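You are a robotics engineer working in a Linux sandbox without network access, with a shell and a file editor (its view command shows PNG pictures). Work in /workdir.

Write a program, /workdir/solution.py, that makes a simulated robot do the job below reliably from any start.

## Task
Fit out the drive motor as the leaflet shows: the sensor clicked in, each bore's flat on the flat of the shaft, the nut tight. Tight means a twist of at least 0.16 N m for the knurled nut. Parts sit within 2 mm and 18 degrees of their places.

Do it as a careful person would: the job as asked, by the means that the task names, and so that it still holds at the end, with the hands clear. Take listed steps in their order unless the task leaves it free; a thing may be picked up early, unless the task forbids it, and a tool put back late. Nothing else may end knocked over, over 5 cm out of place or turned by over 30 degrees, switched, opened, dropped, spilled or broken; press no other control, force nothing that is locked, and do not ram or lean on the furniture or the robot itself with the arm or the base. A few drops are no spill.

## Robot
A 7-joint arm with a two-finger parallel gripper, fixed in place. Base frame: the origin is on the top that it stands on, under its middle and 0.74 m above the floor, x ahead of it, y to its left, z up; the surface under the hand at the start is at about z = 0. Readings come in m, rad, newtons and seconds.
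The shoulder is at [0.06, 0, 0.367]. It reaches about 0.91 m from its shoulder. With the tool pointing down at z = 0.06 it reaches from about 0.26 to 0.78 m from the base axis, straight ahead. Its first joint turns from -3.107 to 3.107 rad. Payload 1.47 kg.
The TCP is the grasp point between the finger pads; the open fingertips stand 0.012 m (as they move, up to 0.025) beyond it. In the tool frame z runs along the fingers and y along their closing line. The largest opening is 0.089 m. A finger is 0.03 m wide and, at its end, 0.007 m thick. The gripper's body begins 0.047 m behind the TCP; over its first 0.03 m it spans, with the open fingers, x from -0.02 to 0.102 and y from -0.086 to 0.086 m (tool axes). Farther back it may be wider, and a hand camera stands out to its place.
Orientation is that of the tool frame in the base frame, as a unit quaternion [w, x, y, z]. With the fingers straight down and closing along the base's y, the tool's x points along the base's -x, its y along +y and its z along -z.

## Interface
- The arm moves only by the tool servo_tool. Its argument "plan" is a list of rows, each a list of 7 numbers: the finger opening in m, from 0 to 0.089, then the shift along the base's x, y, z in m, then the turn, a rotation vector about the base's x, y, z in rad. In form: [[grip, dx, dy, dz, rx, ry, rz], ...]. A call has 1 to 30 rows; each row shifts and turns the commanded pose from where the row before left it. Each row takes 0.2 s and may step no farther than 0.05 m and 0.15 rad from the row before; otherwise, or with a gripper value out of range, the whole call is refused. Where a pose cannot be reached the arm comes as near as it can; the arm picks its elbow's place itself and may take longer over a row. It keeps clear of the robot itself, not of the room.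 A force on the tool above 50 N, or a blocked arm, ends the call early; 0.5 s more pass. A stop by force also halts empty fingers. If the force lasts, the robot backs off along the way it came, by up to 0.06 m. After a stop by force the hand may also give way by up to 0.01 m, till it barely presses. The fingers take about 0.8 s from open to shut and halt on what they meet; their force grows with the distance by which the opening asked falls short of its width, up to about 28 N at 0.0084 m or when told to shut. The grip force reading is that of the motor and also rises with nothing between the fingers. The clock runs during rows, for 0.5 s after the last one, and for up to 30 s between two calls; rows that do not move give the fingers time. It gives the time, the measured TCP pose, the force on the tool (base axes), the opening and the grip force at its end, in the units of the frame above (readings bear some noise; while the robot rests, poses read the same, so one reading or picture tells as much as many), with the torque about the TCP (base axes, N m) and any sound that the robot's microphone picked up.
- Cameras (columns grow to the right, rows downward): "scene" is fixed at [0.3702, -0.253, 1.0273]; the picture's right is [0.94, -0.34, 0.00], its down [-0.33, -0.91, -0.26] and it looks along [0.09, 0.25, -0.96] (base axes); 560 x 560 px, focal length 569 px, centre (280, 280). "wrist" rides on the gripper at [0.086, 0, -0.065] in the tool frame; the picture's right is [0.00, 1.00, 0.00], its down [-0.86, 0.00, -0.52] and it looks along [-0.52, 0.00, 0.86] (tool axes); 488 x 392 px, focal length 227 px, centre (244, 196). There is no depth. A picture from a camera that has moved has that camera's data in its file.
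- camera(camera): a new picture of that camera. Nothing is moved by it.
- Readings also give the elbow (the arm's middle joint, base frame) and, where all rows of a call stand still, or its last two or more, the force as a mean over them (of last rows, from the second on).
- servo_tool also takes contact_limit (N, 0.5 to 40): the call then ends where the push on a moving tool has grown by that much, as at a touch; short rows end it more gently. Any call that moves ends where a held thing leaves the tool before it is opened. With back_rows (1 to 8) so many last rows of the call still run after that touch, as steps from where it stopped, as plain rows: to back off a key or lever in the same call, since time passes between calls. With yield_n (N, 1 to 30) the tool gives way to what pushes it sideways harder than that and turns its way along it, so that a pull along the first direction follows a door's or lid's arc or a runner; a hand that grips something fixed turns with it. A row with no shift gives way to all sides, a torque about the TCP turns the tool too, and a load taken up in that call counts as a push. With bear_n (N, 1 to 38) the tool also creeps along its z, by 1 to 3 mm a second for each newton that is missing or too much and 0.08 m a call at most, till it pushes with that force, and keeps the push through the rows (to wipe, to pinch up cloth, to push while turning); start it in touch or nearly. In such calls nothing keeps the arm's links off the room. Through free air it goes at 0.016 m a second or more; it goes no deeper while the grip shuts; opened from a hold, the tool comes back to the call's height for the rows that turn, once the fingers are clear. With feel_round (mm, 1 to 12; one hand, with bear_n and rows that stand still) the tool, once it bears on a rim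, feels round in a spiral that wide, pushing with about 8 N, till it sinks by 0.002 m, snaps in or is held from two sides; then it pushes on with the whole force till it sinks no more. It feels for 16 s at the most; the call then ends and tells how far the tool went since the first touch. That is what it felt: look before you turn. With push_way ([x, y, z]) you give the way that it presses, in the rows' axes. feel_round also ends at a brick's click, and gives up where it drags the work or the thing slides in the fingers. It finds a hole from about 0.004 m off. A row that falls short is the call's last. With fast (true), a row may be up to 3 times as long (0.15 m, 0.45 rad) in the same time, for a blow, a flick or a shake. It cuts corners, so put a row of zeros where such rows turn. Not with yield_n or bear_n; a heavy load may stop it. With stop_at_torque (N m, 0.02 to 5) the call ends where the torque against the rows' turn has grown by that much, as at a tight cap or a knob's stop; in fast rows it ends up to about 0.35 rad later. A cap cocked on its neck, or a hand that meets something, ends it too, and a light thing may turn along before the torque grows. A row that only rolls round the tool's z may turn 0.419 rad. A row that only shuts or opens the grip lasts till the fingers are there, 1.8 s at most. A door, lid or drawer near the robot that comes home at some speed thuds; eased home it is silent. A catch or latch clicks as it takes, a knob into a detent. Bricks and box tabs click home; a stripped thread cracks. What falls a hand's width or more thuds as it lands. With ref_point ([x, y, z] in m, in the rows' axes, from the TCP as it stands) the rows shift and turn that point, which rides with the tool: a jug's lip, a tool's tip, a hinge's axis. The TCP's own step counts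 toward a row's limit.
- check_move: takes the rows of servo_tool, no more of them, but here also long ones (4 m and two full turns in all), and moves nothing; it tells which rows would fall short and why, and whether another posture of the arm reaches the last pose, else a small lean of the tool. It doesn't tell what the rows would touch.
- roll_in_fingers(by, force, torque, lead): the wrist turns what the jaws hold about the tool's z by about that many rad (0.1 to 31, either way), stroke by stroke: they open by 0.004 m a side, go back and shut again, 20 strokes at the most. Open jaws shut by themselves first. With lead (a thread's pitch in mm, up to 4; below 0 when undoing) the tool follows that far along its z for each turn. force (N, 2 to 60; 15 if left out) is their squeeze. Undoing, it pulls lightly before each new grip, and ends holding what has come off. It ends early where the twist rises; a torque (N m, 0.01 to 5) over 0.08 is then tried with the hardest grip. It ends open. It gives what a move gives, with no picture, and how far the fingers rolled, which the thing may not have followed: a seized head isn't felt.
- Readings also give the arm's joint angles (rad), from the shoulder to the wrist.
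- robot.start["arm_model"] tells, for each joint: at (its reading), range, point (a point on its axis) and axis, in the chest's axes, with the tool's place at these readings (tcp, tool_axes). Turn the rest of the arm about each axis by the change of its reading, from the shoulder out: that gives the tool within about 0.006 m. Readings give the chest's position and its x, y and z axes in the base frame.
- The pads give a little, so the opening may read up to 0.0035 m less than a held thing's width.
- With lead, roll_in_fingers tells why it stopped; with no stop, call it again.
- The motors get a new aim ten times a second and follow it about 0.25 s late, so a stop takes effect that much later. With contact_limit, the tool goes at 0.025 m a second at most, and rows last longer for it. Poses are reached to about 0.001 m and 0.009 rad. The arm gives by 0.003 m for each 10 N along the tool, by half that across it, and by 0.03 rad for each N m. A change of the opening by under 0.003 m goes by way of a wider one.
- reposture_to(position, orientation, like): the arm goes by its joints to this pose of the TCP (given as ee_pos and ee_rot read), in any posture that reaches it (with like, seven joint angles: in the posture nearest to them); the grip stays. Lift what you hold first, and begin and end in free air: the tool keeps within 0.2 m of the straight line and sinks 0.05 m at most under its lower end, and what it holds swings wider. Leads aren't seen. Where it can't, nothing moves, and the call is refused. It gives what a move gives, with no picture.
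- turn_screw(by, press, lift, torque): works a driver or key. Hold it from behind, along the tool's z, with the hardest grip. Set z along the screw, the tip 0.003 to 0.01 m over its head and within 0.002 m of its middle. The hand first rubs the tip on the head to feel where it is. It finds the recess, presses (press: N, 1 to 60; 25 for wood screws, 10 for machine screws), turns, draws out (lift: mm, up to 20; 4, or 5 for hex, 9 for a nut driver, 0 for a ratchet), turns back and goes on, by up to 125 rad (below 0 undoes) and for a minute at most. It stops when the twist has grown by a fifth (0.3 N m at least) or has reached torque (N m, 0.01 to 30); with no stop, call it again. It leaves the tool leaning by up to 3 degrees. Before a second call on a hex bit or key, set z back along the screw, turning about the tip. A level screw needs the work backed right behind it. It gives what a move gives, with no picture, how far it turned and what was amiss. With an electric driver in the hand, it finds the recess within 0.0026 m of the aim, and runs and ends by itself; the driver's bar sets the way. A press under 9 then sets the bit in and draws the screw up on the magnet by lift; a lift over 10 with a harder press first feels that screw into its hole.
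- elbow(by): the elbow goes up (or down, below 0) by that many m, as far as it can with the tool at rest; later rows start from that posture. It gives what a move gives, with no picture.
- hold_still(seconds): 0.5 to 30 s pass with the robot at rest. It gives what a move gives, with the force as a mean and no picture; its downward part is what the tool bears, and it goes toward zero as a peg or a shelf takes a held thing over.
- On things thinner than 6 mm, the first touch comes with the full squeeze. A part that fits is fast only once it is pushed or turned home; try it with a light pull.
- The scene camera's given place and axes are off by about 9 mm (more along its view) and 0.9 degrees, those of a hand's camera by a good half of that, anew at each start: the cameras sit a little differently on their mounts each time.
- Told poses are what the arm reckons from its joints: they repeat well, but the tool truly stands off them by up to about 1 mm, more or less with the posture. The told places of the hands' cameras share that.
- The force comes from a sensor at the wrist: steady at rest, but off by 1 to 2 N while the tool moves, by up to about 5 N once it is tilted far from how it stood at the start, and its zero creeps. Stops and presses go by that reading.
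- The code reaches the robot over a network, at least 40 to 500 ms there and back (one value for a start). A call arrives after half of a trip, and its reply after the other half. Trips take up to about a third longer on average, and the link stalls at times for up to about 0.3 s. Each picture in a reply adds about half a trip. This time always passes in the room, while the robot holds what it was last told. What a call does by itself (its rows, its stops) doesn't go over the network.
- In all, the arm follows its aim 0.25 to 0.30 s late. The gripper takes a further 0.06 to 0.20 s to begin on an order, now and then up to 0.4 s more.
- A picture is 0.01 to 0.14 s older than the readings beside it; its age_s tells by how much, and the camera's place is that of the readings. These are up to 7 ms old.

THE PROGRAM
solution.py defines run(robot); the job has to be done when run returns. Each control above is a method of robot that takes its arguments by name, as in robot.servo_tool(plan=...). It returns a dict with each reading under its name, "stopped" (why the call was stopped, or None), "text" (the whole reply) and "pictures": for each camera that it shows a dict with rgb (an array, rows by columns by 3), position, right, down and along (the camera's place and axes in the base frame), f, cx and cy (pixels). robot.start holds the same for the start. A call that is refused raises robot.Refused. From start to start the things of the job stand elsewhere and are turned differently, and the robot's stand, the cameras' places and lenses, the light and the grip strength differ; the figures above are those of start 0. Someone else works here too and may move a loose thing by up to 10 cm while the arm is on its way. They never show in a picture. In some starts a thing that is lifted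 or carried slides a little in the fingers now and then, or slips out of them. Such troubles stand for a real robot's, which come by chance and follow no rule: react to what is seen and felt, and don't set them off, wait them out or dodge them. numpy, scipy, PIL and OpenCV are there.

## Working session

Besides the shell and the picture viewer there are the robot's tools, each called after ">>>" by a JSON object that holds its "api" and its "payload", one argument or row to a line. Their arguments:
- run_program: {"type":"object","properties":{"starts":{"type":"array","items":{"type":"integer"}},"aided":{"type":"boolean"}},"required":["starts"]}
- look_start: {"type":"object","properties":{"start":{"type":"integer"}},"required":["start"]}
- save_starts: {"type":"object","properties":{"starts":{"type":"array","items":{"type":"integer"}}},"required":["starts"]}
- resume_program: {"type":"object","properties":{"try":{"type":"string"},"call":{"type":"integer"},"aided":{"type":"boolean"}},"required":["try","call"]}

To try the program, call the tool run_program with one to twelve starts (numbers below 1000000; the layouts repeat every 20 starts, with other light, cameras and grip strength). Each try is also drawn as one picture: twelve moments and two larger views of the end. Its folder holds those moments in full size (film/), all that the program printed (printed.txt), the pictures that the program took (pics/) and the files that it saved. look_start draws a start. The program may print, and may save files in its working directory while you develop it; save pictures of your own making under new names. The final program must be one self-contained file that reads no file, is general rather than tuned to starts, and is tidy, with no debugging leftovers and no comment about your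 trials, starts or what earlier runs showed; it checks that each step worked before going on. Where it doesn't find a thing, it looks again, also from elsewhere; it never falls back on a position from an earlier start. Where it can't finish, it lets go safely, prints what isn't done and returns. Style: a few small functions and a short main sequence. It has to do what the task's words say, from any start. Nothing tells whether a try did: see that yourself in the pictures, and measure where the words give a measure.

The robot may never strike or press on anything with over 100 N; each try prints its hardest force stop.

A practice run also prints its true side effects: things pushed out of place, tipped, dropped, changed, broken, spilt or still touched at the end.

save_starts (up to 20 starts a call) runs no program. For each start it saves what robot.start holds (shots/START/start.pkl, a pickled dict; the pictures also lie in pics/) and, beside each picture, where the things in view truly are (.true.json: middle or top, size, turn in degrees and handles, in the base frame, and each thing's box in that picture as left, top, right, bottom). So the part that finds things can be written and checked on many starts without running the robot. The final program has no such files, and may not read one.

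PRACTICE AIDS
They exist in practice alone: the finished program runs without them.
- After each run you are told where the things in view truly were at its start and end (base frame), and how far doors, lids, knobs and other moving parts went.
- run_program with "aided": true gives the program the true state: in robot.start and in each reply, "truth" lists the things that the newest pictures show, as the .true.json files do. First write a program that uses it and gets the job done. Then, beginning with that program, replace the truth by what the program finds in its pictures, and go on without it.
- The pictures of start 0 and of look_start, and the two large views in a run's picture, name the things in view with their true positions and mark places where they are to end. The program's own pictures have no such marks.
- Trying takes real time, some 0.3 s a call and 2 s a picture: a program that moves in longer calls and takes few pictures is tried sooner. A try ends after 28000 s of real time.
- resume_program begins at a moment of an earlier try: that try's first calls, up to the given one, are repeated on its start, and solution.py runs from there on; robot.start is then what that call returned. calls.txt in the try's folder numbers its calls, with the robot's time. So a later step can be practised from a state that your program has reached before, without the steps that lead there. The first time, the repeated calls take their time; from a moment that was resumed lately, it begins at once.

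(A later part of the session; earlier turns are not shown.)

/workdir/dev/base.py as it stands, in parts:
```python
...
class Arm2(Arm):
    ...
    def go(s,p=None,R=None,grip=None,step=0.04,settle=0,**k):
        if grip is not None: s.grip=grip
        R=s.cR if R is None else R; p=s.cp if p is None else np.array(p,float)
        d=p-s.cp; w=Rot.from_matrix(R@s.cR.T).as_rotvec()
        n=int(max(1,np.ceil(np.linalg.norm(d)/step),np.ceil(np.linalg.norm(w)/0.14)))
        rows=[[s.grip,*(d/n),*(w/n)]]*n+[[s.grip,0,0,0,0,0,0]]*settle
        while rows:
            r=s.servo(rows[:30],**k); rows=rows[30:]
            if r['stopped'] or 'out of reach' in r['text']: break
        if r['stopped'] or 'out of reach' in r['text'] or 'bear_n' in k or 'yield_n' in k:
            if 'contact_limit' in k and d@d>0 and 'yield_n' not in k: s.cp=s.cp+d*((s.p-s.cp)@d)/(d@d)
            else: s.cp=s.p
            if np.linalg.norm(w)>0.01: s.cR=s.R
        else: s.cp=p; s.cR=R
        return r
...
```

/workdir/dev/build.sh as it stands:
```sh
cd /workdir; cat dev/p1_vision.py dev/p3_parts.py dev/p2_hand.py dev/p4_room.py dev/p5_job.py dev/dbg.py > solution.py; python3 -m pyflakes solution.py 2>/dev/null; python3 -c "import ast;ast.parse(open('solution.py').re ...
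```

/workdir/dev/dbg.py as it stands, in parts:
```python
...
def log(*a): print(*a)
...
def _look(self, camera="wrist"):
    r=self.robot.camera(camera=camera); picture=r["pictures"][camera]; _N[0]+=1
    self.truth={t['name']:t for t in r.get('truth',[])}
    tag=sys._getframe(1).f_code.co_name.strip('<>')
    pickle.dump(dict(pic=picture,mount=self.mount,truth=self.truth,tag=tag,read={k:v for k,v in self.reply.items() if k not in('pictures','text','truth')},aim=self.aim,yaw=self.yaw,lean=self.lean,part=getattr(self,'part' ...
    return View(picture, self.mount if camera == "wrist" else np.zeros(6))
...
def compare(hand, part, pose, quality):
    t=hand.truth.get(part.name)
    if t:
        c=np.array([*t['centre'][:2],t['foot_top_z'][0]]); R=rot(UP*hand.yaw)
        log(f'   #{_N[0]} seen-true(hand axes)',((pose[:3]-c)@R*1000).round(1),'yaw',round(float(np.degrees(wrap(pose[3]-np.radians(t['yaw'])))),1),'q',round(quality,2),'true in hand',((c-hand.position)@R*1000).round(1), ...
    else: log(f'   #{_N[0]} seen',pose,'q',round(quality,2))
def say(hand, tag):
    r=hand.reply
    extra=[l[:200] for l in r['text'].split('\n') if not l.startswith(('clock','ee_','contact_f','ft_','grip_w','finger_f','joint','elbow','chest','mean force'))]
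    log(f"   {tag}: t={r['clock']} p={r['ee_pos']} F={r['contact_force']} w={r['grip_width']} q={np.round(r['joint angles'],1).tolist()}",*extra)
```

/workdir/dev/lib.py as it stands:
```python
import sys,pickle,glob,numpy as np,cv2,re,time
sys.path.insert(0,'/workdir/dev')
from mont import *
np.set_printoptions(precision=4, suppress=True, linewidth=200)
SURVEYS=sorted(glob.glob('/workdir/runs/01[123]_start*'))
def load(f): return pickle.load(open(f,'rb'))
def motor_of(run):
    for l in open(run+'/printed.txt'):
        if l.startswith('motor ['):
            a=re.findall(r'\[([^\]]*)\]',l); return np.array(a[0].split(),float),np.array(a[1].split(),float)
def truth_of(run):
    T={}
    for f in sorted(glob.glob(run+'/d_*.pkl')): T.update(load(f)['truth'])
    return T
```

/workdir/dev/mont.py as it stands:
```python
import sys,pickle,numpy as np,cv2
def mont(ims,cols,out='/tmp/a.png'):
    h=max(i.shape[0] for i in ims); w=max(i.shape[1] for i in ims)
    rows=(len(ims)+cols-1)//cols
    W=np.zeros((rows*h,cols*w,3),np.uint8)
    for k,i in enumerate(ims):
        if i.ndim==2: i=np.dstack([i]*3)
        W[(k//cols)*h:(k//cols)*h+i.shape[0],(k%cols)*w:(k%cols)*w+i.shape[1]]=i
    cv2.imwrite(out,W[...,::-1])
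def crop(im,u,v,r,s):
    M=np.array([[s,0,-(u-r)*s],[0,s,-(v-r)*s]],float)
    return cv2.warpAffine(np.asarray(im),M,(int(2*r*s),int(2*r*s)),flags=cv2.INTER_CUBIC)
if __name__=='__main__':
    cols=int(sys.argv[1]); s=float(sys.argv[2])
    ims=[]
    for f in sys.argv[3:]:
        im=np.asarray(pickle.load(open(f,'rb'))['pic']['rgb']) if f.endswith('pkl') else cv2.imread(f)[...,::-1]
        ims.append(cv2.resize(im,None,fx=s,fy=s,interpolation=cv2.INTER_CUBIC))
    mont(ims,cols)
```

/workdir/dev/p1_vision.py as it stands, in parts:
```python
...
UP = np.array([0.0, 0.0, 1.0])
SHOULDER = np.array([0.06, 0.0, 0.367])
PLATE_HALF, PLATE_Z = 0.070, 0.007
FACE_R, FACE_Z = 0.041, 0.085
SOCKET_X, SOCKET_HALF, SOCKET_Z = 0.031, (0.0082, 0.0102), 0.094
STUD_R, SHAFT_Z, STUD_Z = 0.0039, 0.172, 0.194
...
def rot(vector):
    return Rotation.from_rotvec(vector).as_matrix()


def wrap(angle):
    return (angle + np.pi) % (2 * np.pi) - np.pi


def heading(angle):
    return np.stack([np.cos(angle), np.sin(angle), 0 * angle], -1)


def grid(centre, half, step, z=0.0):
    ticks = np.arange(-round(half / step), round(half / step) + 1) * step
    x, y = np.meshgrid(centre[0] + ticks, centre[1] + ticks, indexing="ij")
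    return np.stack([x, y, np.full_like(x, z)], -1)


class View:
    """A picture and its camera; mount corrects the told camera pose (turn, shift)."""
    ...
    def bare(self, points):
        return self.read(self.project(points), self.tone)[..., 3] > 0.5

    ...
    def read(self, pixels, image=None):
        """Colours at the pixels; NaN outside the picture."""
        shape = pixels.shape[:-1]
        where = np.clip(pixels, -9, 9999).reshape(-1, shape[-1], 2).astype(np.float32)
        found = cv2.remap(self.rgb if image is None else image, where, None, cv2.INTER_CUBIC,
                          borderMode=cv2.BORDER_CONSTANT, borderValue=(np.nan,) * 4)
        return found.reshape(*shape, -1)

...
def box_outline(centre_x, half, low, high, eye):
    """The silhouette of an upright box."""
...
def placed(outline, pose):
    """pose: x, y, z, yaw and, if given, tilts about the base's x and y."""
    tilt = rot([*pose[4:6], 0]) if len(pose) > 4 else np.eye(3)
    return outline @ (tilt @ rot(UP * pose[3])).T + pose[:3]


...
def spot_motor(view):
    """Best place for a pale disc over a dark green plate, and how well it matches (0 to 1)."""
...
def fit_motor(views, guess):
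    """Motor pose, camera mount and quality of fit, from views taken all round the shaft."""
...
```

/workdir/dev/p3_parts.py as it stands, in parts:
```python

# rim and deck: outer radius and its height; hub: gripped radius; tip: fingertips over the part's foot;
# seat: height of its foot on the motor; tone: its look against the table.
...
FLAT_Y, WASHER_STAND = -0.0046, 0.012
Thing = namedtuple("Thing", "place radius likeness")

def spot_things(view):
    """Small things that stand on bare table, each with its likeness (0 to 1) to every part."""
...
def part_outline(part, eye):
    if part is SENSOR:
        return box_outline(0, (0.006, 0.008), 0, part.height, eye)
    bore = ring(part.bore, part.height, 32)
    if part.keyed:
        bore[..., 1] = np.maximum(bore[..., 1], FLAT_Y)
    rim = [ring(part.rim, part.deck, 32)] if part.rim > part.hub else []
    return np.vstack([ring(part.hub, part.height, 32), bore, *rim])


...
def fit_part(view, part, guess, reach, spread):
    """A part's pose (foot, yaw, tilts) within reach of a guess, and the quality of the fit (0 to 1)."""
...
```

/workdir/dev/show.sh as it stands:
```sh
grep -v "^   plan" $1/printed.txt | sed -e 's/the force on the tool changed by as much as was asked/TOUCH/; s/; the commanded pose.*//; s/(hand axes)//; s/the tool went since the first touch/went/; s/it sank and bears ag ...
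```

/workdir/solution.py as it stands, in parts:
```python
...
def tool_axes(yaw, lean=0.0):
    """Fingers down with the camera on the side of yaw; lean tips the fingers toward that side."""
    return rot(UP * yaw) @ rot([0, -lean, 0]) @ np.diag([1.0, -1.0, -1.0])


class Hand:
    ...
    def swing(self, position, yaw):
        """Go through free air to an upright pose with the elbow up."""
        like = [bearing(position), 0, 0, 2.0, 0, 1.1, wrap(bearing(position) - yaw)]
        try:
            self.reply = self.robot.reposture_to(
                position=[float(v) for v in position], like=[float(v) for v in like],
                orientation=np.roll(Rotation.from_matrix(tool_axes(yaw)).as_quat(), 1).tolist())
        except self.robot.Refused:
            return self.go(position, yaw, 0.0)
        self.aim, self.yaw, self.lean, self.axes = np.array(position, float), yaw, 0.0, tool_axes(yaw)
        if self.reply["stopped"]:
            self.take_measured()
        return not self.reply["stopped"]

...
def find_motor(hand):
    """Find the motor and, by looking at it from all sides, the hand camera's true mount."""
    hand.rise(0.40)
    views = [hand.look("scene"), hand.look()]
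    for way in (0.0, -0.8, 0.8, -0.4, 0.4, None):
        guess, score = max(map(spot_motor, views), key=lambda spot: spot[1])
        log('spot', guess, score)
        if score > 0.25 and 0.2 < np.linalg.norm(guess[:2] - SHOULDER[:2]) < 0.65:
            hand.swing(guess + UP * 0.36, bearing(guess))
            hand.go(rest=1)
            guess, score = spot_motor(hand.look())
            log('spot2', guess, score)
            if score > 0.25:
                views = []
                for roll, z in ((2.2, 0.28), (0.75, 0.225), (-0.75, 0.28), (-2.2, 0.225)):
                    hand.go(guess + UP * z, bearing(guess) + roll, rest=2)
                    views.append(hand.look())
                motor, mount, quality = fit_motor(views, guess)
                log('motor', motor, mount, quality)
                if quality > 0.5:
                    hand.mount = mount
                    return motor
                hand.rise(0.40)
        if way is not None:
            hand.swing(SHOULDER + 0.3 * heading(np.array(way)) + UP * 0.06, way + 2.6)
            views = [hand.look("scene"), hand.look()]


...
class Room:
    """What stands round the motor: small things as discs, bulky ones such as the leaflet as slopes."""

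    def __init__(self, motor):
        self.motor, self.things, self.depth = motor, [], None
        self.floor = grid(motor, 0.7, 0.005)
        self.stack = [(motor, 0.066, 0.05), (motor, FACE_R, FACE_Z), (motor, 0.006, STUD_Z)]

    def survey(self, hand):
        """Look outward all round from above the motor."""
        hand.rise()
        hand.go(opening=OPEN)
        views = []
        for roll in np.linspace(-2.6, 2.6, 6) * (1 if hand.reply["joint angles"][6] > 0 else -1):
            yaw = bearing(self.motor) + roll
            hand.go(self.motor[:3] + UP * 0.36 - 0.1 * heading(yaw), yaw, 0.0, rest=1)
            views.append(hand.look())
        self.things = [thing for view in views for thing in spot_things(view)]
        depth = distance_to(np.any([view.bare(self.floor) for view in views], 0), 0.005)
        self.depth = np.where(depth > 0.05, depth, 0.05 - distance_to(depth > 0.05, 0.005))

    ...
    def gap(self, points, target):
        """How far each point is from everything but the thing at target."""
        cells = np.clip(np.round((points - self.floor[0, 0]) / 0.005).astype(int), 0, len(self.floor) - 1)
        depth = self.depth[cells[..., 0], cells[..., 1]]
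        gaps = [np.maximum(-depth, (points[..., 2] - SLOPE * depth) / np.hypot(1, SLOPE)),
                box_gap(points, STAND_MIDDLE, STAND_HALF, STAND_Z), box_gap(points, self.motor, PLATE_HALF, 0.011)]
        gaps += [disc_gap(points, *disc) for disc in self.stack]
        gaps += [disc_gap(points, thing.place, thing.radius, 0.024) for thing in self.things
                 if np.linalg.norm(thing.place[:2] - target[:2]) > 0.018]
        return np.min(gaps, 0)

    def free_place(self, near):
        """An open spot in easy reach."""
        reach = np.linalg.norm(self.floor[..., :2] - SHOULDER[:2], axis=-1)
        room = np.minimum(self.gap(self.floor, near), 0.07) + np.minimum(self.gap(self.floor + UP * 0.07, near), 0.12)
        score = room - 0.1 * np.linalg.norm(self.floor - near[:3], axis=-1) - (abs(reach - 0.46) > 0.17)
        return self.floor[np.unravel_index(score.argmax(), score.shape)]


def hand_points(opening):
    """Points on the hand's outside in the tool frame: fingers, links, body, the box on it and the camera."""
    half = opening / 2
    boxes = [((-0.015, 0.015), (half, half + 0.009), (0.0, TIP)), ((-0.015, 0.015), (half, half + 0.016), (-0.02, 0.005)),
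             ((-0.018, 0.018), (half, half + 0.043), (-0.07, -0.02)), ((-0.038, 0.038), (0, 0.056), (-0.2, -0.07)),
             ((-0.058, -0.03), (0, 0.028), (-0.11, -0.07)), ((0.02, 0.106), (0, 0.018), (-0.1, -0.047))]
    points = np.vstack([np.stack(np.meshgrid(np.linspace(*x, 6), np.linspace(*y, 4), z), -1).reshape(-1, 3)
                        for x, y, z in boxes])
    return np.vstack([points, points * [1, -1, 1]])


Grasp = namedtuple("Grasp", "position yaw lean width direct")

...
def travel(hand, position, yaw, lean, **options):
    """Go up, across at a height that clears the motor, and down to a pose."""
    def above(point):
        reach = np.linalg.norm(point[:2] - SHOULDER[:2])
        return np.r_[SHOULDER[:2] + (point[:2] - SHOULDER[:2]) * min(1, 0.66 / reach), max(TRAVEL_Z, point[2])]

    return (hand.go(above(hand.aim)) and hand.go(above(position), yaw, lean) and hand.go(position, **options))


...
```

```bash
cd /workdir && sh dev/show.sh runs/014_start1 260 | head -24; python3 - <<'E'
exec(open('dev/lib.py').read())
ims=[]
for f in ['runs/014_start0/d_014','runs/014_start0/d_015','runs/014_start0/d_016','runs/014_start0/d_017','runs/014_start0/d_018','runs/014_start0/d_019','runs/014_start1/d_014','runs/014_start1/d_015','runs/014_start1/d_016','runs/014_start1/d_017','runs/014_start1/d_018','runs/014_start1/d_019']:
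    d=load(glob.glob(f+'*')[0]); ims.append(crop(d['pic']['rgb'],244,215,60,3))
mont(ims,4)
E
```

```text
spot [ 0.468 -0.044  0.   ] 0.6947567462921143
spot2 [ 0.468 -0.06   0.   ] 0.5412065982818604
motor [ 0.4586 -0.0629  0.      5.5006] [-0.0161  0.0012 -0.0018  0.0026  0.0028  0.0053] 0.831973898858075
speed sensor 0
   #14 seen-true [-1.5  0.5 -0. ] yaw -5.0 q 0.79 true in hand [ -0.7  -3.2 -77.2] 25.7 tilt 0
   #15 seen-true [-1.1  0.9 -0. ] yaw 0.7 q 0.92 true in hand [  1.1  -1.1 -86.5] 5.0 tilt 0
   gripped: t=58.9 p=[0.547, 0.0299, 0.0369] F=[-0.1, 0.2, 0.2] w=0.016 q=[0.7, 0.7, -0.6, 2.1, 0.8, 0.5, -1.1]
   #16 seen-true [-1.   0.8 -0. ] yaw -0.3 q 0.58 true in hand [  0.1   0.1 -36.9] 0.3 tilt 0
   over: t=67.0 p=[0.4807, -0.0855, 0.1343] F=[0.0, 0.0, -0.3] w=0.016 q=[0.8, 0.4, -0.9, 2.4, 0.6, 0.6, 0.2]
   #17 seen-true [-0.7 -1.   0.4] yaw 0.2 q 0.54 true in hand [ -0.8   1.3 -37.3] -0.2 tilt 0
   off goal [-0.7529  0.5903 -0.6078] 0.00018321174487927918
   down 0.1219: t=69.8 p=[0.4816, -0.0864, 0.1235] F=[-0.2, 0.2, 0.4] w=0.016 q=[0.7, 0.4, -0.9, 2.4, 0.6, 0.6, 0.1] stopped in row 4: TOUCH
   felt: t=71.4 p=[0.4816, -0.0864, 0.1225] F=[0.0, 0.9, 0.4] w=0.016 q=[0.7, 0.4, -0.9, 2.4, 0.6, 0.6, 0.1] went: [-0.0001, 0.0002, -0.0007] heard: snap stopped in row 3: SANK
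   #19 seen-true [-1.9 -0.1  0. ] yaw 0.2 q 0 true in hand [  0.    0.3 -85.2] -0.3 tilt 0
shaft spacer 0
shaft spacer 1
   #26 seen-true [-0.6  0.2 -0. ] yaw -147.0 q 1.0 true in hand [  1.3   1.8 -76.6] 147.0 tilt 0
   gripped: t=107.5 p=[0.316, 0.1867, 0.0269] F=[0.1, 0.2, 0.2] w=0.0196 q=[2.4, -1.0, -2.1, 2.6, -1.6, 0.8, 1.1]
   #27 seen-true [-1.1  0.5 -0. ] yaw -147.0 q 0.91 true in hand [  0.2   0.2 -26.9] 147.0 tilt 0
   over: t=114.2 p=[0.4606, -0.0638, 0.2261] F=[0.0, 0.0, 0.0] w=0.0196 q=[1.5, -1.0, -1.4, 2.3, -1.1, 1.3, 0.8]
   #28 seen-true [-2.   0.1  0.2] yaw -147.0 q 0.94 true in hand [  0.3   0.9 -27.1] 147.0 tilt 0
   off goal [0.4043 0.3378 0.1966] -4.4316136520872145e-07
   down 0.1490: t=120.1 p=[0.4599, -0.0641, 0.1493] F=[-0.2, -0.2, -0.2] w=0.0196 q=[1.5, -1.0, -1.6, 2.4, -1.2, 1.2, 0.8]
   #30 seen-true [-1.4 -0.1  0. ] yaw -146.0 q 0 true in hand [  -0.     1.3 -148.3] 146.0 tilt 0
```

View /tmp/a.png

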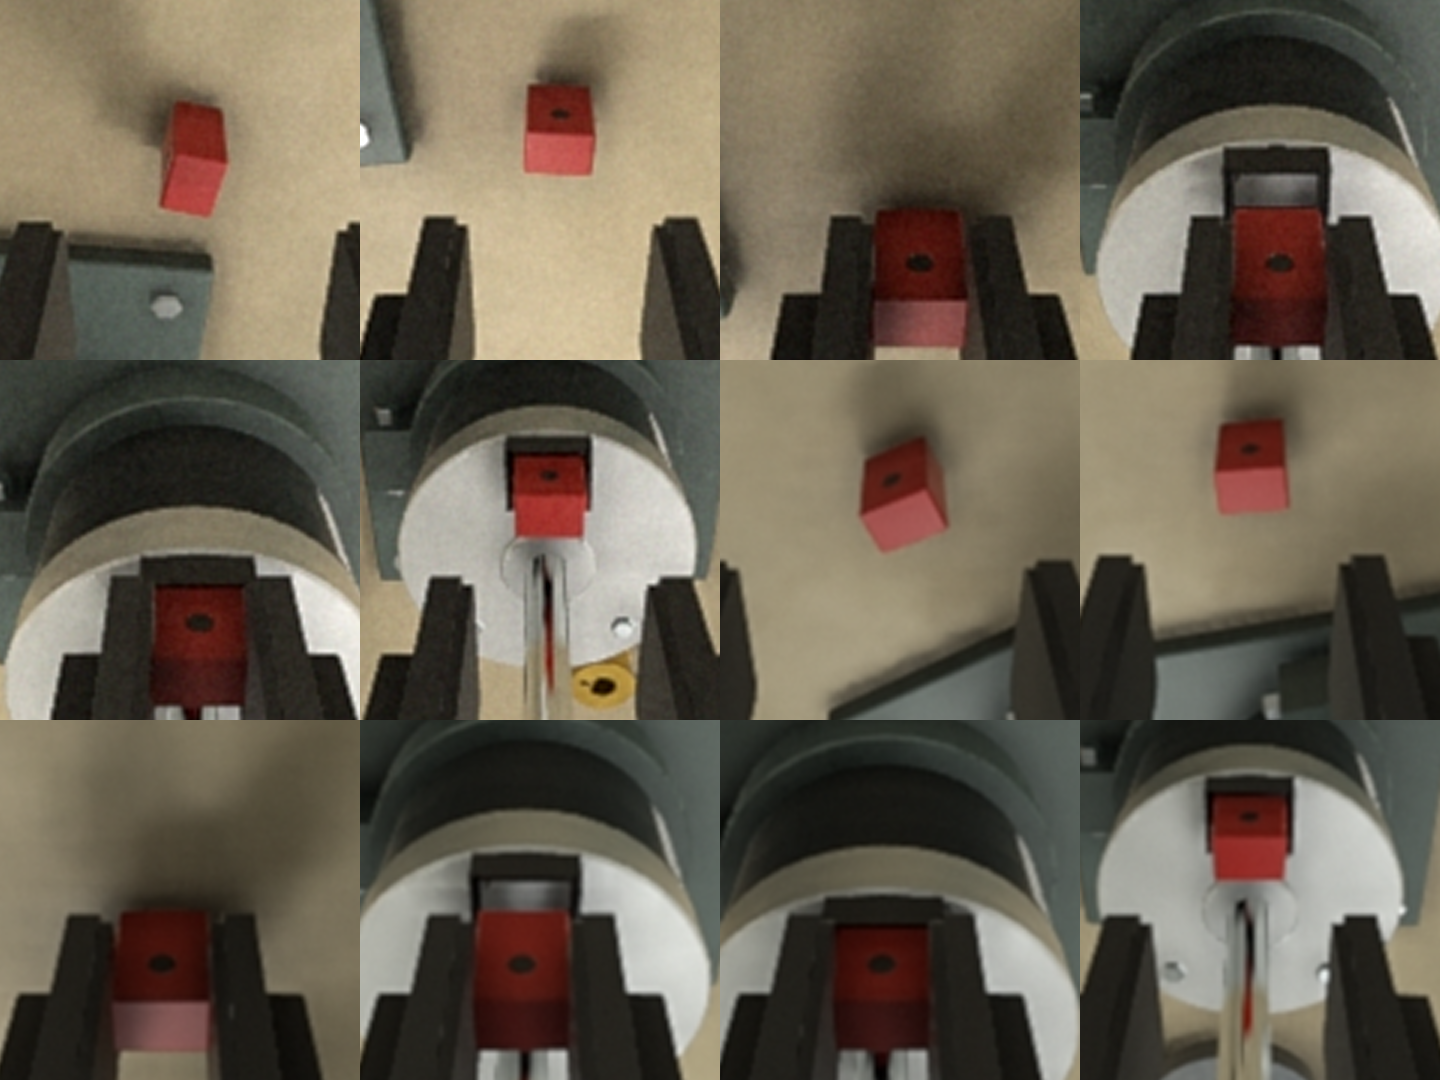

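```bash
cd /workdir && mkdir -p dev/old && cp dev/p*.py dev/old/ && cat > dev/p2_hand.py <<'E'


OPEN = 0.089
TIP = 0.025
TRAVEL_Z = 0.27
MAX_ROLL = 2.8


def bearing(point):
    return np.arctan2(point[1] - SHOULDER[1], point[0] - SHOULDER[0])


def tool_axes(yaw, lean=0.0):
    """Fingers down with the camera on the side of yaw; lean tips the fingers toward that side."""
    return rot(UP * yaw) @ rot([0, -lean, 0]) @ np.diag([1.0, -1.0, -1.0])


class Hand:
    """Moves the tool and keeps the last reply. A move gives True if nothing stopped it."""

    def __init__(self, robot):
        self.robot, self.opening, self.mount = robot, OPEN, np.zeros(6)
        self.note(robot.start)

    def note(self, reply):
        self.reply, self.position = reply, np.array(reply["ee_pos"])
        self.axes = Rotation.from_quat(np.roll(reply["ee_rot"], -1)).as_matrix()
        self.yaw, self.lean = np.arctan2(self.axes[0, 1], -self.axes[1, 1]), np.arcsin(self.axes[2, 0])
        return not reply.get("stopped") and "out of reach" not in reply["text"]

    def send(self, steps, rest=0, **options):
        plan = [[float(v) for v in (self.opening, *step)] for step in [*steps, *np.zeros((rest, 6))]]
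        return all(self.note(self.robot.servo_tool(plan=plan[first:first + 30], **options))
                   for first in range(0, len(plan), 30))

    def grip(self, opening):
        self.opening = opening
        return self.send([], rest=3)

    def shift(self, way, turn=0.0, step=0.04, **options):
        count = int(max(np.linalg.norm(way) / step, abs(turn) / 0.13)) + 1
        return self.send([np.r_[way, UP * turn] / count] * count, **options)

    def go(self, position, yaw, lean=0.0, step=0.04, **options):
        """Go straight to a pose, turning the way that keeps the last joint in its range."""
        turn, tip, way = wrap(yaw - self.yaw), lean - self.lean, position - self.position
        roll = self.reply["joint angles"][6] + wrap(bearing(position) - bearing(self.position)) - turn
        turn += 2 * np.pi * np.sign(roll) * (abs(roll) > 3.3)
        count = int(max(np.linalg.norm(way) / step, np.hypot(turn, tip) / 0.12)) + 1
        stages = [self.axes] + [tool_axes(self.yaw + turn * k, self.lean + tip * k) for k in np.arange(1, count + 1) / count]
        return self.send([np.r_[way / count, Rotation.from_matrix(after @ before.T).as_rotvec()]
                          for before, after in zip(stages, stages[1:])], **options)

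    def travel(self, position, yaw, lean=0.0, **options):
        """Go up, across at a height that clears the motor, and down to a pose."""
        def above(point):
            out = (point - SHOULDER)[:2]
            return np.r_[SHOULDER[:2] + out * min(1, 0.66 / np.linalg.norm(out)), max(TRAVEL_Z, point[2])]

        return (self.shift(above(self.position) - self.position) and self.go(above(position), yaw, lean)
                and self.go(position, yaw, lean, **options))

    def swing(self, position, yaw):
        """Go through free air to an upright pose with the elbow up."""
        like = [bearing(position), 0, 0, 2.0, 0, 1.1, wrap(bearing(position) - yaw)]
        try:
            return self.note(self.robot.reposture_to(
                position=[float(v) for v in position], like=[float(v) for v in like],
                orientation=np.roll(Rotation.from_matrix(tool_axes(yaw)).as_quat(), 1).tolist()))
        except self.robot.Refused:
            return self.go(position, yaw)

    def rise(self, z):
        return self.shift(UP * max(z - self.position[2], 0))

    def holds(self, width):
        return abs(self.reply["grip_width"] - width) < 0.003

    def look(self, camera="wrist"):
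        picture = self.robot.camera(camera=camera)["pictures"][camera]
        return View(picture, self.mount if camera == "wrist" else np.zeros(6))


def find_motor(hand):
    """Find the motor and, by looking at it from all sides, the hand camera's true mount."""
    hand.rise(0.40)
    for way in (None, 0.0, -0.8, 0.8, -0.4, 0.4):
        if way is not None:
            hand.swing(SHOULDER + 0.3 * heading(np.array(way)) + UP * 0.06, way + 2.6)
        guess, score = max(map(spot_motor, (hand.look("scene"), hand.look())), key=lambda spot: spot[1])
        log('spot', guess, score)  # dbg
        if score < 0.25 or not 0.2 < np.linalg.norm(guess[:2] - SHOULDER[:2]) < 0.65:
            continue
        hand.swing(guess + UP * 0.36, bearing(guess))
        guess, score = spot_motor(hand.look())
        log('spot2', guess, score)  # dbg
        if score < 0.25:
            continue
        views = []
        for roll, z in ((2.2, 0.28), (0.75, 0.225), (-0.75, 0.28), (-2.2, 0.225)):
            hand.go(guess + UP * z, bearing(guess) + roll, rest=2)
            views.append(hand.look())
        motor, mount, quality = fit_motor(views, guess)
        log('motor', motor, mount, quality)  # dbg
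        if quality > 0.5:
            hand.mount = mount
            return motor
        hand.rise(0.40)
    return None
E
cat > dev/p4_room.py <<'E'


STAND_MIDDLE, STAND_HALF, STAND_Z = np.array([0.0, 0.043, 0.0, 0.0]), (0.137, 0.174), 0.102
REACH = 0.215, 0.70
SLOPE = 1.4
SPARE = 0.014


def apart(place, other):
    return np.linalg.norm(place[..., :2] - other[:2], axis=-1)


def disc_gap(points, place, radius, top):
    return np.maximum(apart(points, place) - radius, points[..., 2] - top)


def box_gap(points, pose, half, top):
    local = (points - pose[:3]) @ rot(UP * pose[3])
    return np.maximum((abs(local[..., :2]) - half).max(-1), points[..., 2] - top)


def distance_to(mask, step):
    return step * cv2.distanceTransform((~mask).astype(np.uint8), cv2.DIST_L2, cv2.DIST_MASK_PRECISE)


class Room:
    """What stands round the motor: small things as discs, bulky ones such as the leaflet as slopes."""

    def __init__(self, motor):
        self.motor, self.things, self.depth = motor, [], None
        self.floor = grid(motor, 0.7, 0.005)
        self.stack = [(motor, 0.066, 0.05), (motor, FACE_R, FACE_Z), (motor, 0.006, STUD_Z)]

    def survey(self, hand):
        """Look outward all round from above the motor."""
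        hand.opening, views = OPEN, []
        for roll in np.linspace(-2.6, 2.6, 6) * (1 if hand.reply["joint angles"][6] > 0 else -1):
            yaw = bearing(self.motor) + roll
            hand.go(self.motor[:3] + UP * 0.36 - 0.1 * heading(yaw), yaw, rest=1)
            views.append(hand.look())
        self.things = [thing for view in views for thing in spot_things(view)]
        depth = distance_to(np.any([view.bare(self.floor) for view in views], 0), 0.005)
        self.depth = np.where(depth > 0.05, depth, 0.05 - distance_to(depth > 0.05, 0.005))

    def forget(self, place):
        self.things = [thing for thing in self.things if apart(thing.place, place) > 0.015]

    def guess(self, part, tried):
        """Where the thing most like this part was seen, or None; places tried before count for less."""
        rivals = PARTS[PARTS.index(part):]
        alike = [thing for thing in self.things if thing.likeness[part] >= max(0.005, *map(thing.likeness.get, rivals))]
        best = max(alike, default=None, key=lambda thing: thing.likeness[part] * 0.2 ** sum(
            apart(thing.place, place) < 0.012 for place in tried))
        log('   guess', *[(t.place[:2], round(t.likeness[part], 3)) for t in alike])  # dbg
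        return None if best is None else best.place

    def gap(self, points, target):
        """How far each point is from everything but the thing at target."""
        cells = np.clip(np.round((points - self.floor[0, 0]) / 0.005).astype(int), 0, len(self.floor) - 1)
        depth = self.depth[cells[..., 0], cells[..., 1]]
        gaps = [np.maximum(-depth, (points[..., 2] - SLOPE * depth) / np.hypot(1, SLOPE)),
                box_gap(points, STAND_MIDDLE, STAND_HALF, STAND_Z), box_gap(points, self.motor, PLATE_HALF, 0.011)]
        gaps += [disc_gap(points, *disc) for disc in self.stack]
        gaps += [disc_gap(points, thing.place, thing.radius, 0.024) for thing in self.things
                 if apart(thing.place, target) > 0.018]
        return np.min(gaps, 0)

    def free_place(self, near):
        """An open spot in easy reach."""
        room = np.minimum(self.gap(self.floor, near), 0.07) + np.minimum(self.gap(self.floor + UP * 0.07, near), 0.12)
        score = room - 0.1 * apart(self.floor, near) - (abs(apart(self.floor, SHOULDER) - 0.46) > 0.17)
        return self.floor[np.unravel_index(score.argmax(), score.shape)]


def hand_points(opening):
    """Points on the hand's outside in the tool frame: fingers, links, body, the box on it and the camera."""
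    half = opening / 2
    boxes = [((-0.015, 0.015), (half, half + 0.009), (0.0, TIP)), ((-0.015, 0.015), (half, half + 0.016), (-0.02, 0.005)),
             ((-0.018, 0.018), (half, half + 0.043), (-0.07, -0.02)), ((-0.038, 0.038), (0, 0.056), (-0.2, -0.07)),
             ((-0.058, -0.03), (0, 0.028), (-0.11, -0.07)), ((0.02, 0.106), (0, 0.018), (-0.1, -0.047))]
    points = np.vstack([np.stack(np.meshgrid(np.linspace(*x, 6), np.linspace(*y, 4), z), -1).reshape(-1, 3)
                        for x, y, z in boxes])
    return np.vstack([points, points * [1, -1, 1]])


Grasp = namedtuple("Grasp", "position yaw lean width direct")


def plan_grasp(room, part, pose, near_yaw):
    """The clearest way to take a part, or None; direct tells that it can go onto the motor in that grip."""
    best, least = None, np.inf
    for lean in (0.0, 0.1, -0.1, 0.2, -0.2, 0.3, -0.3):
        for turn in np.arange(4) * np.pi / 2 if part is SENSOR else near_yaw - pose[3] + np.arange(48) * np.pi / 24:
            across = part is SENSOR and abs(np.sin(turn)) > 0.5
            yaw, width = pose[3] + turn, 2 * SENSOR_HALF[0] if across else 2 * part.hub
            axes = tool_axes(yaw, lean)
            position = np.r_[pose[:2], max(pose[2] + part.tip, 0.001) + 0.015 * abs(lean)] - TIP * axes[:, 2]
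            roll = abs(wrap(bearing(position) - yaw))
            if not REACH[0] < apart(position - 0.27 * axes[:, 2], SHOULDER) < REACH[1] or roll > MAX_ROLL:
                continue
            roll_there = abs(wrap(bearing(room.motor) - room.motor[3] - turn)) if part.keyed and part.bore else 0
            direct = abs(lean) <= part.lean and not across and roll_there < MAX_ROLL
            gap = room.gap(position + hand_points(width + SPARE) @ axes.T, pose).min()
            cost = (-min(gap, 0.015) + (gap < 0.002) + 0.03 * (not direct) + 0.04 * abs(lean)
                    + 0.002 * max(roll, roll_there, 1.5) + 0.004 * min(abs(wrap(yaw - near_yaw)), 0.5))
            if gap > -0.004 and cost < least:
                best, least = Grasp(position, yaw, lean, width, direct), cost
                best_gap = gap  # dbg
    log('   plan', part.name, best, best and round(best_gap, 4))  # dbg
    return best
E
cat > dev/p5_job.py <<'E'


FLAT_ON = np.array([0.003, 0.003, 1e-5, 1e-4, 1e-4, 1e-4])
HOVER = 0.05
LOWEST_OVER_STUD = 0.149
TRIES = 8


def locate(hand, room, part, place):
    """Come to hover over a part that was seen at a place; gives its pose and the grasp, or None."""
    levels = (WASHER_STAND, 0.0) if part is WASHER else (0.0,)
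    pose, yaw = np.r_[place[:2], levels[0], bearing(place), 0, 0], bearing(place)
    for looks in range(4):
        grasp = plan_grasp(room, NUT if part is SENSOR and not looks else part, pose, yaw)
        if grasp is None:
            return None
        hover, yaw = grasp.position - HOVER * tool_axes(grasp.yaw, grasp.lean)[:, 2], grasp.yaw
        if looks and np.linalg.norm(hover - hand.position) < 0.015 and abs(wrap(yaw - hand.yaw)) < 0.15:
            return pose, grasp
        hand.opening = grasp.width + SPARE
        if not hand.travel(hover, yaw, grasp.lean, rest=2):
            say(hand, 'travel failed')  # dbg
            return None
        view, spread = hand.look(), FLAT_ON + [0, 0, 0, 0.2 * (part is SENSOR), 0, 0]
        pose, quality = max((fit_part(view, part, np.r_[pose[:2], z, pose[3:]], 0.014, spread) for z in levels),
                            key=lambda fit: fit[1])
        compare(hand, part, pose, quality)  # dbg
        if quality < 0.35:
            return None
    return None


class Held:
    """A part in the fingers. Its pose is kept relative to the hand camera, which rides along."""

    def __init__(self, hand, part, pose, grasp):
        self.hand, self.part, self.grasp, self.view, self.pose = hand, part, grasp, None, pose
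        self.look(0.003)

    def look(self, reach):
        view = self.hand.look()
        if self.view:
            turn = view.axes @ self.view.axes.T
            yaw = self.pose[3] + np.arctan2(turn[1, 0], turn[0, 0])
            self.pose = np.r_[view.eye + turn @ (self.pose[:3] - self.view.eye), yaw, 0, 0]
            compare(self.hand, self.part, self.pose, -1)  # dbg
        self.view = view
        self.pose, quality = fit_part(view, self.part, self.pose, reach, FLAT_ON)
        compare(self.hand, self.part, self.pose, quality)  # dbg

    def carry(self, goal):
        """Bring the part's foot to a goal (place, yaw); False if it was lost on the way."""
        hand, turn = self.hand, goal[3] - self.pose[3]
        position, yaw = goal[:3] + rot(UP * turn) @ (hand.position - self.pose[:3]), hand.yaw + turn
        done = hand.shift(UP * 0.03, step=0.015) and hand.travel(position, yaw, self.grasp.lean, rest=2)
        say(hand, 'carried')  # dbg
        if not done or not hand.holds(self.grasp.width):
            return False
        self.look(0.008)
        return True

    def release(self, z):
        self.hand.grip(self.grasp.width + SPARE)
        self.hand.rise(z)


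def pick(hand, room, part, place):
    """Grip a part where it lies, or give None."""
    found = locate(hand, room, part, place)
    if found is None:
        return None
    pose, grasp = found
    down = HOVER * tool_axes(grasp.yaw, grasp.lean)[:, 2]
    if (hand.go(grasp.position - 0.6 * down, grasp.yaw, grasp.lean)
            and hand.go(grasp.position, grasp.yaw, grasp.lean, step=0.005, contact_limit=5)
            and hand.grip(0.0) and hand.holds(grasp.width)):
        say(hand, 'gripped')  # dbg
        room.forget(pose)
        return Held(hand, part, pose, grasp)
    say(hand, 'no grip')  # dbg
    hand.look()  # dbg
    hand.grip(grasp.width + SPARE)
    hand.shift(-down)
    return None


def set_aside(hand, room, held):
    """Put the held part down where it can be taken in a better grip; gives that place, or None."""
    place = room.free_place(held.pose)
    log('   aside', place)  # dbg
    if not held.carry(np.r_[place + UP * 0.03, held.pose[3] + bearing(place) - bearing(held.pose)]):
        return None
    hand.shift(-UP * (held.pose[2] + 0.001), step=0.004, contact_limit=4)
    say(hand, 'set down')  # dbg
    held.release(hand.position[2] + HOVER)
    return place


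def lower(hand, held):
    """Lower the held part toward its seat, feeling for the way where it catches; True once it is down."""
    part, seat = held.part, hand.position[2] - held.pose[2] + held.part.entry
    low = seat - 0.002 if part is SENSOR else max(seat - 0.002, LOWEST_OVER_STUD)
    hand.shift(UP * (low - hand.position[2]), step=0.004, contact_limit=6)
    say(hand, 'down %.4f' % low)  # dbg
    for turn in (0.0, 0.0, 0.12, -0.24, None):
        if "snap" in hand.reply["text"] or part is not SENSOR and hand.position[2] < low + 0.0045:
            return True
        if turn is not None:
            hand.shift(UP * 0.001, turn * part.keyed)
            hand.send([], rest=3, bear_n=8, feel_round=4, push_way=[0, 0, -1])
            say(hand, 'felt')  # dbg
    return False


def tighten(hand):
    for _ in range(6):
        hand.note(hand.robot.roll_in_fingers(by=20, lead=1.25, torque=0.25))
        say(hand, 'rolled')  # dbg
        if hand.reply["stopped"]:
            return "torque asked for" in hand.reply["stopped"]
    return False


def fit_on(hand, room, held):
    """Put the held part on the motor; True if it sits there."""
    part, motor, grip_turn = held.part, room.motor, held.pose[3] - hand.yaw
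    if part is SENSOR:
        yaw = motor[3] + np.pi * round(grip_turn / np.pi)
        goal = np.r_[placed(np.array([SOCKET_X, 0, SOCKET_Z + 0.004]), motor), yaw]
    else:
        goal = np.r_[motor[:2], STUD_Z + 0.005, motor[3] if part.keyed else bearing(motor) + grip_turn]
    if not held.carry(goal):
        return False
    log('   off goal', (held.pose[:3] - goal[:3]) * 1000, np.degrees(wrap(held.pose[3] - goal[3])))  # dbg
    hand.shift(np.r_[goal[:2] - held.pose[:2], 0], wrap(goal[3] - held.pose[3]) * part.keyed, rest=1)
    done = lower(hand, held)
    hand.look()  # dbg
    done = done and (part is not NUT or tighten(hand))
    held.release(0.17 if part is SENSOR else 0.235)
    hand.look()  # dbg
    compare(hand, part, np.r_[goal[:2], part.seat, goal[3]], 0)  # dbg
    room.stack.append((goal, part.rim, part.seat + part.height))
    return done


def mount_part(hand, room, part):
    tried, place = [], None
    for attempt in range(TRIES):
        hand.part = part.name  # dbg
        log(part.name, attempt)  # dbg
        if place is None:
            hand.travel(room.motor[:3] + UP * 0.33, hand.yaw)
            if abs(hand.reply["joint angles"][2]) > 0.8:
                hand.swing(hand.position, hand.yaw)
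            if attempt or part is SENSOR:
                room.survey(hand)
            place = room.guess(part, tried)
        if place is None:
            continue
        tried.append(place)
        held, place = pick(hand, room, part, place), None
        if held and not held.grasp.direct:
            place = set_aside(hand, room, held)
        elif held and fit_on(hand, room, held):
            return True
    return False


def run(robot):
    hand = Hand(robot)
    motor = find_motor(hand)
    room = Room(motor)
    for part in PARTS:
        if not mount_part(hand, room, part):
            print("Not done:", part.name)
            break
    hand.rise(0.33)
E
python3 - <<'E'
import re
s=open('/workdir/dev/p3_parts.py').read()
a=s.index('# rim and deck'); b=s.index('Thing = namedtuple')
s=s[:a]+'''# rim, deck: outer radius and its height; hub: gripped radius; tip: fingertips over the part's foot;
# lean: most that the hand may lean while fitting it; entry, seat: height of its foot on the motor
# once lowered and at the end; tone: its look against the table.
Part = namedtuple("Part", "name rim deck hub height bore keyed tip lean entry seat tone")
SENSOR, SPACER, DISC, FAN, FLYWHEEL, PULLEY, WASHER, NUT = PARTS = (
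    Part("speed sensor", 0.0095, 0.023, 0.008, 0.023, 0.0, True, 0.012, 0.0, 0.085, 0.085, (-0.54, -0.38, 0.86)),
    Part("shaft spacer", 0.010, 0.010, 0.010, 0.010, 0.0061, False, 0.002, 0.1, 0.088, 0.088, (-0.05, 0.2, -0.08)),
    Part("magnet disc", 0.021, 0.004, 0.012, 0.013, 0.0061, True, 0.0055, 0.1, 0.098, 0.098, (-0.54, 0.89, -0.41)),
    Part("cooling fan", 0.038, 0.002, 0.012, 0.020, 0.0061, True, 0.013, 0.1, 0.111, 0.111, (0.23, 0.2, -0.07)),
    Part("iron flywheel", 0.044, 0.014, 0.015, 0.024, 0.0061, True, 0.0155, 0.1, 0.131, 0.131, (0.1, 0.26, -0.1)),
    Part("belt pulley", 0.0145, 0.020, 0.0145, 0.020, 0.0061, True, 0.004, 0.1, 0.155, 0.155, (-0.1, -0.61, 0.11)),
    Part("thrust washer", 0.013, 0.004, 0.013, 0.004, 0.0042, False, -0.002, 0.3, 0.177, 0.175, (-1.2, 0.23, -0.11)),
    Part("knurled nut", 0.015, 0.014, 0.015, 0.014, 0.004, False, 0.002, 0.0, 0.186, 0.179, (0.28, 0.23, -0.1)))
SENSOR_HALF, FLAT_Y, WASHER_STAND = (0.006, 0.008), -0.0046, 0.012
'''+s[b:]
s=s.replace("box_outline(0, (0.006, 0.008), 0, part.height, eye)","box_outline(0, SENSOR_HALF, 0, part.height, eye)")
open('/workdir/dev/p3_parts.py','w').write(s)
s=open('/workdir/dev/dbg.py').read()
s=s.replace("aim=self.aim,","").replace("tag=sys._getframe(1).f_code.co_name.strip('<>')","tag=sys._getframe(1).f_code.co_name.strip('<>')")
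open('/workdir/dev/dbg.py','w').write(s)
E
sh dev/build.sh
```

```text
748 solution.py
```

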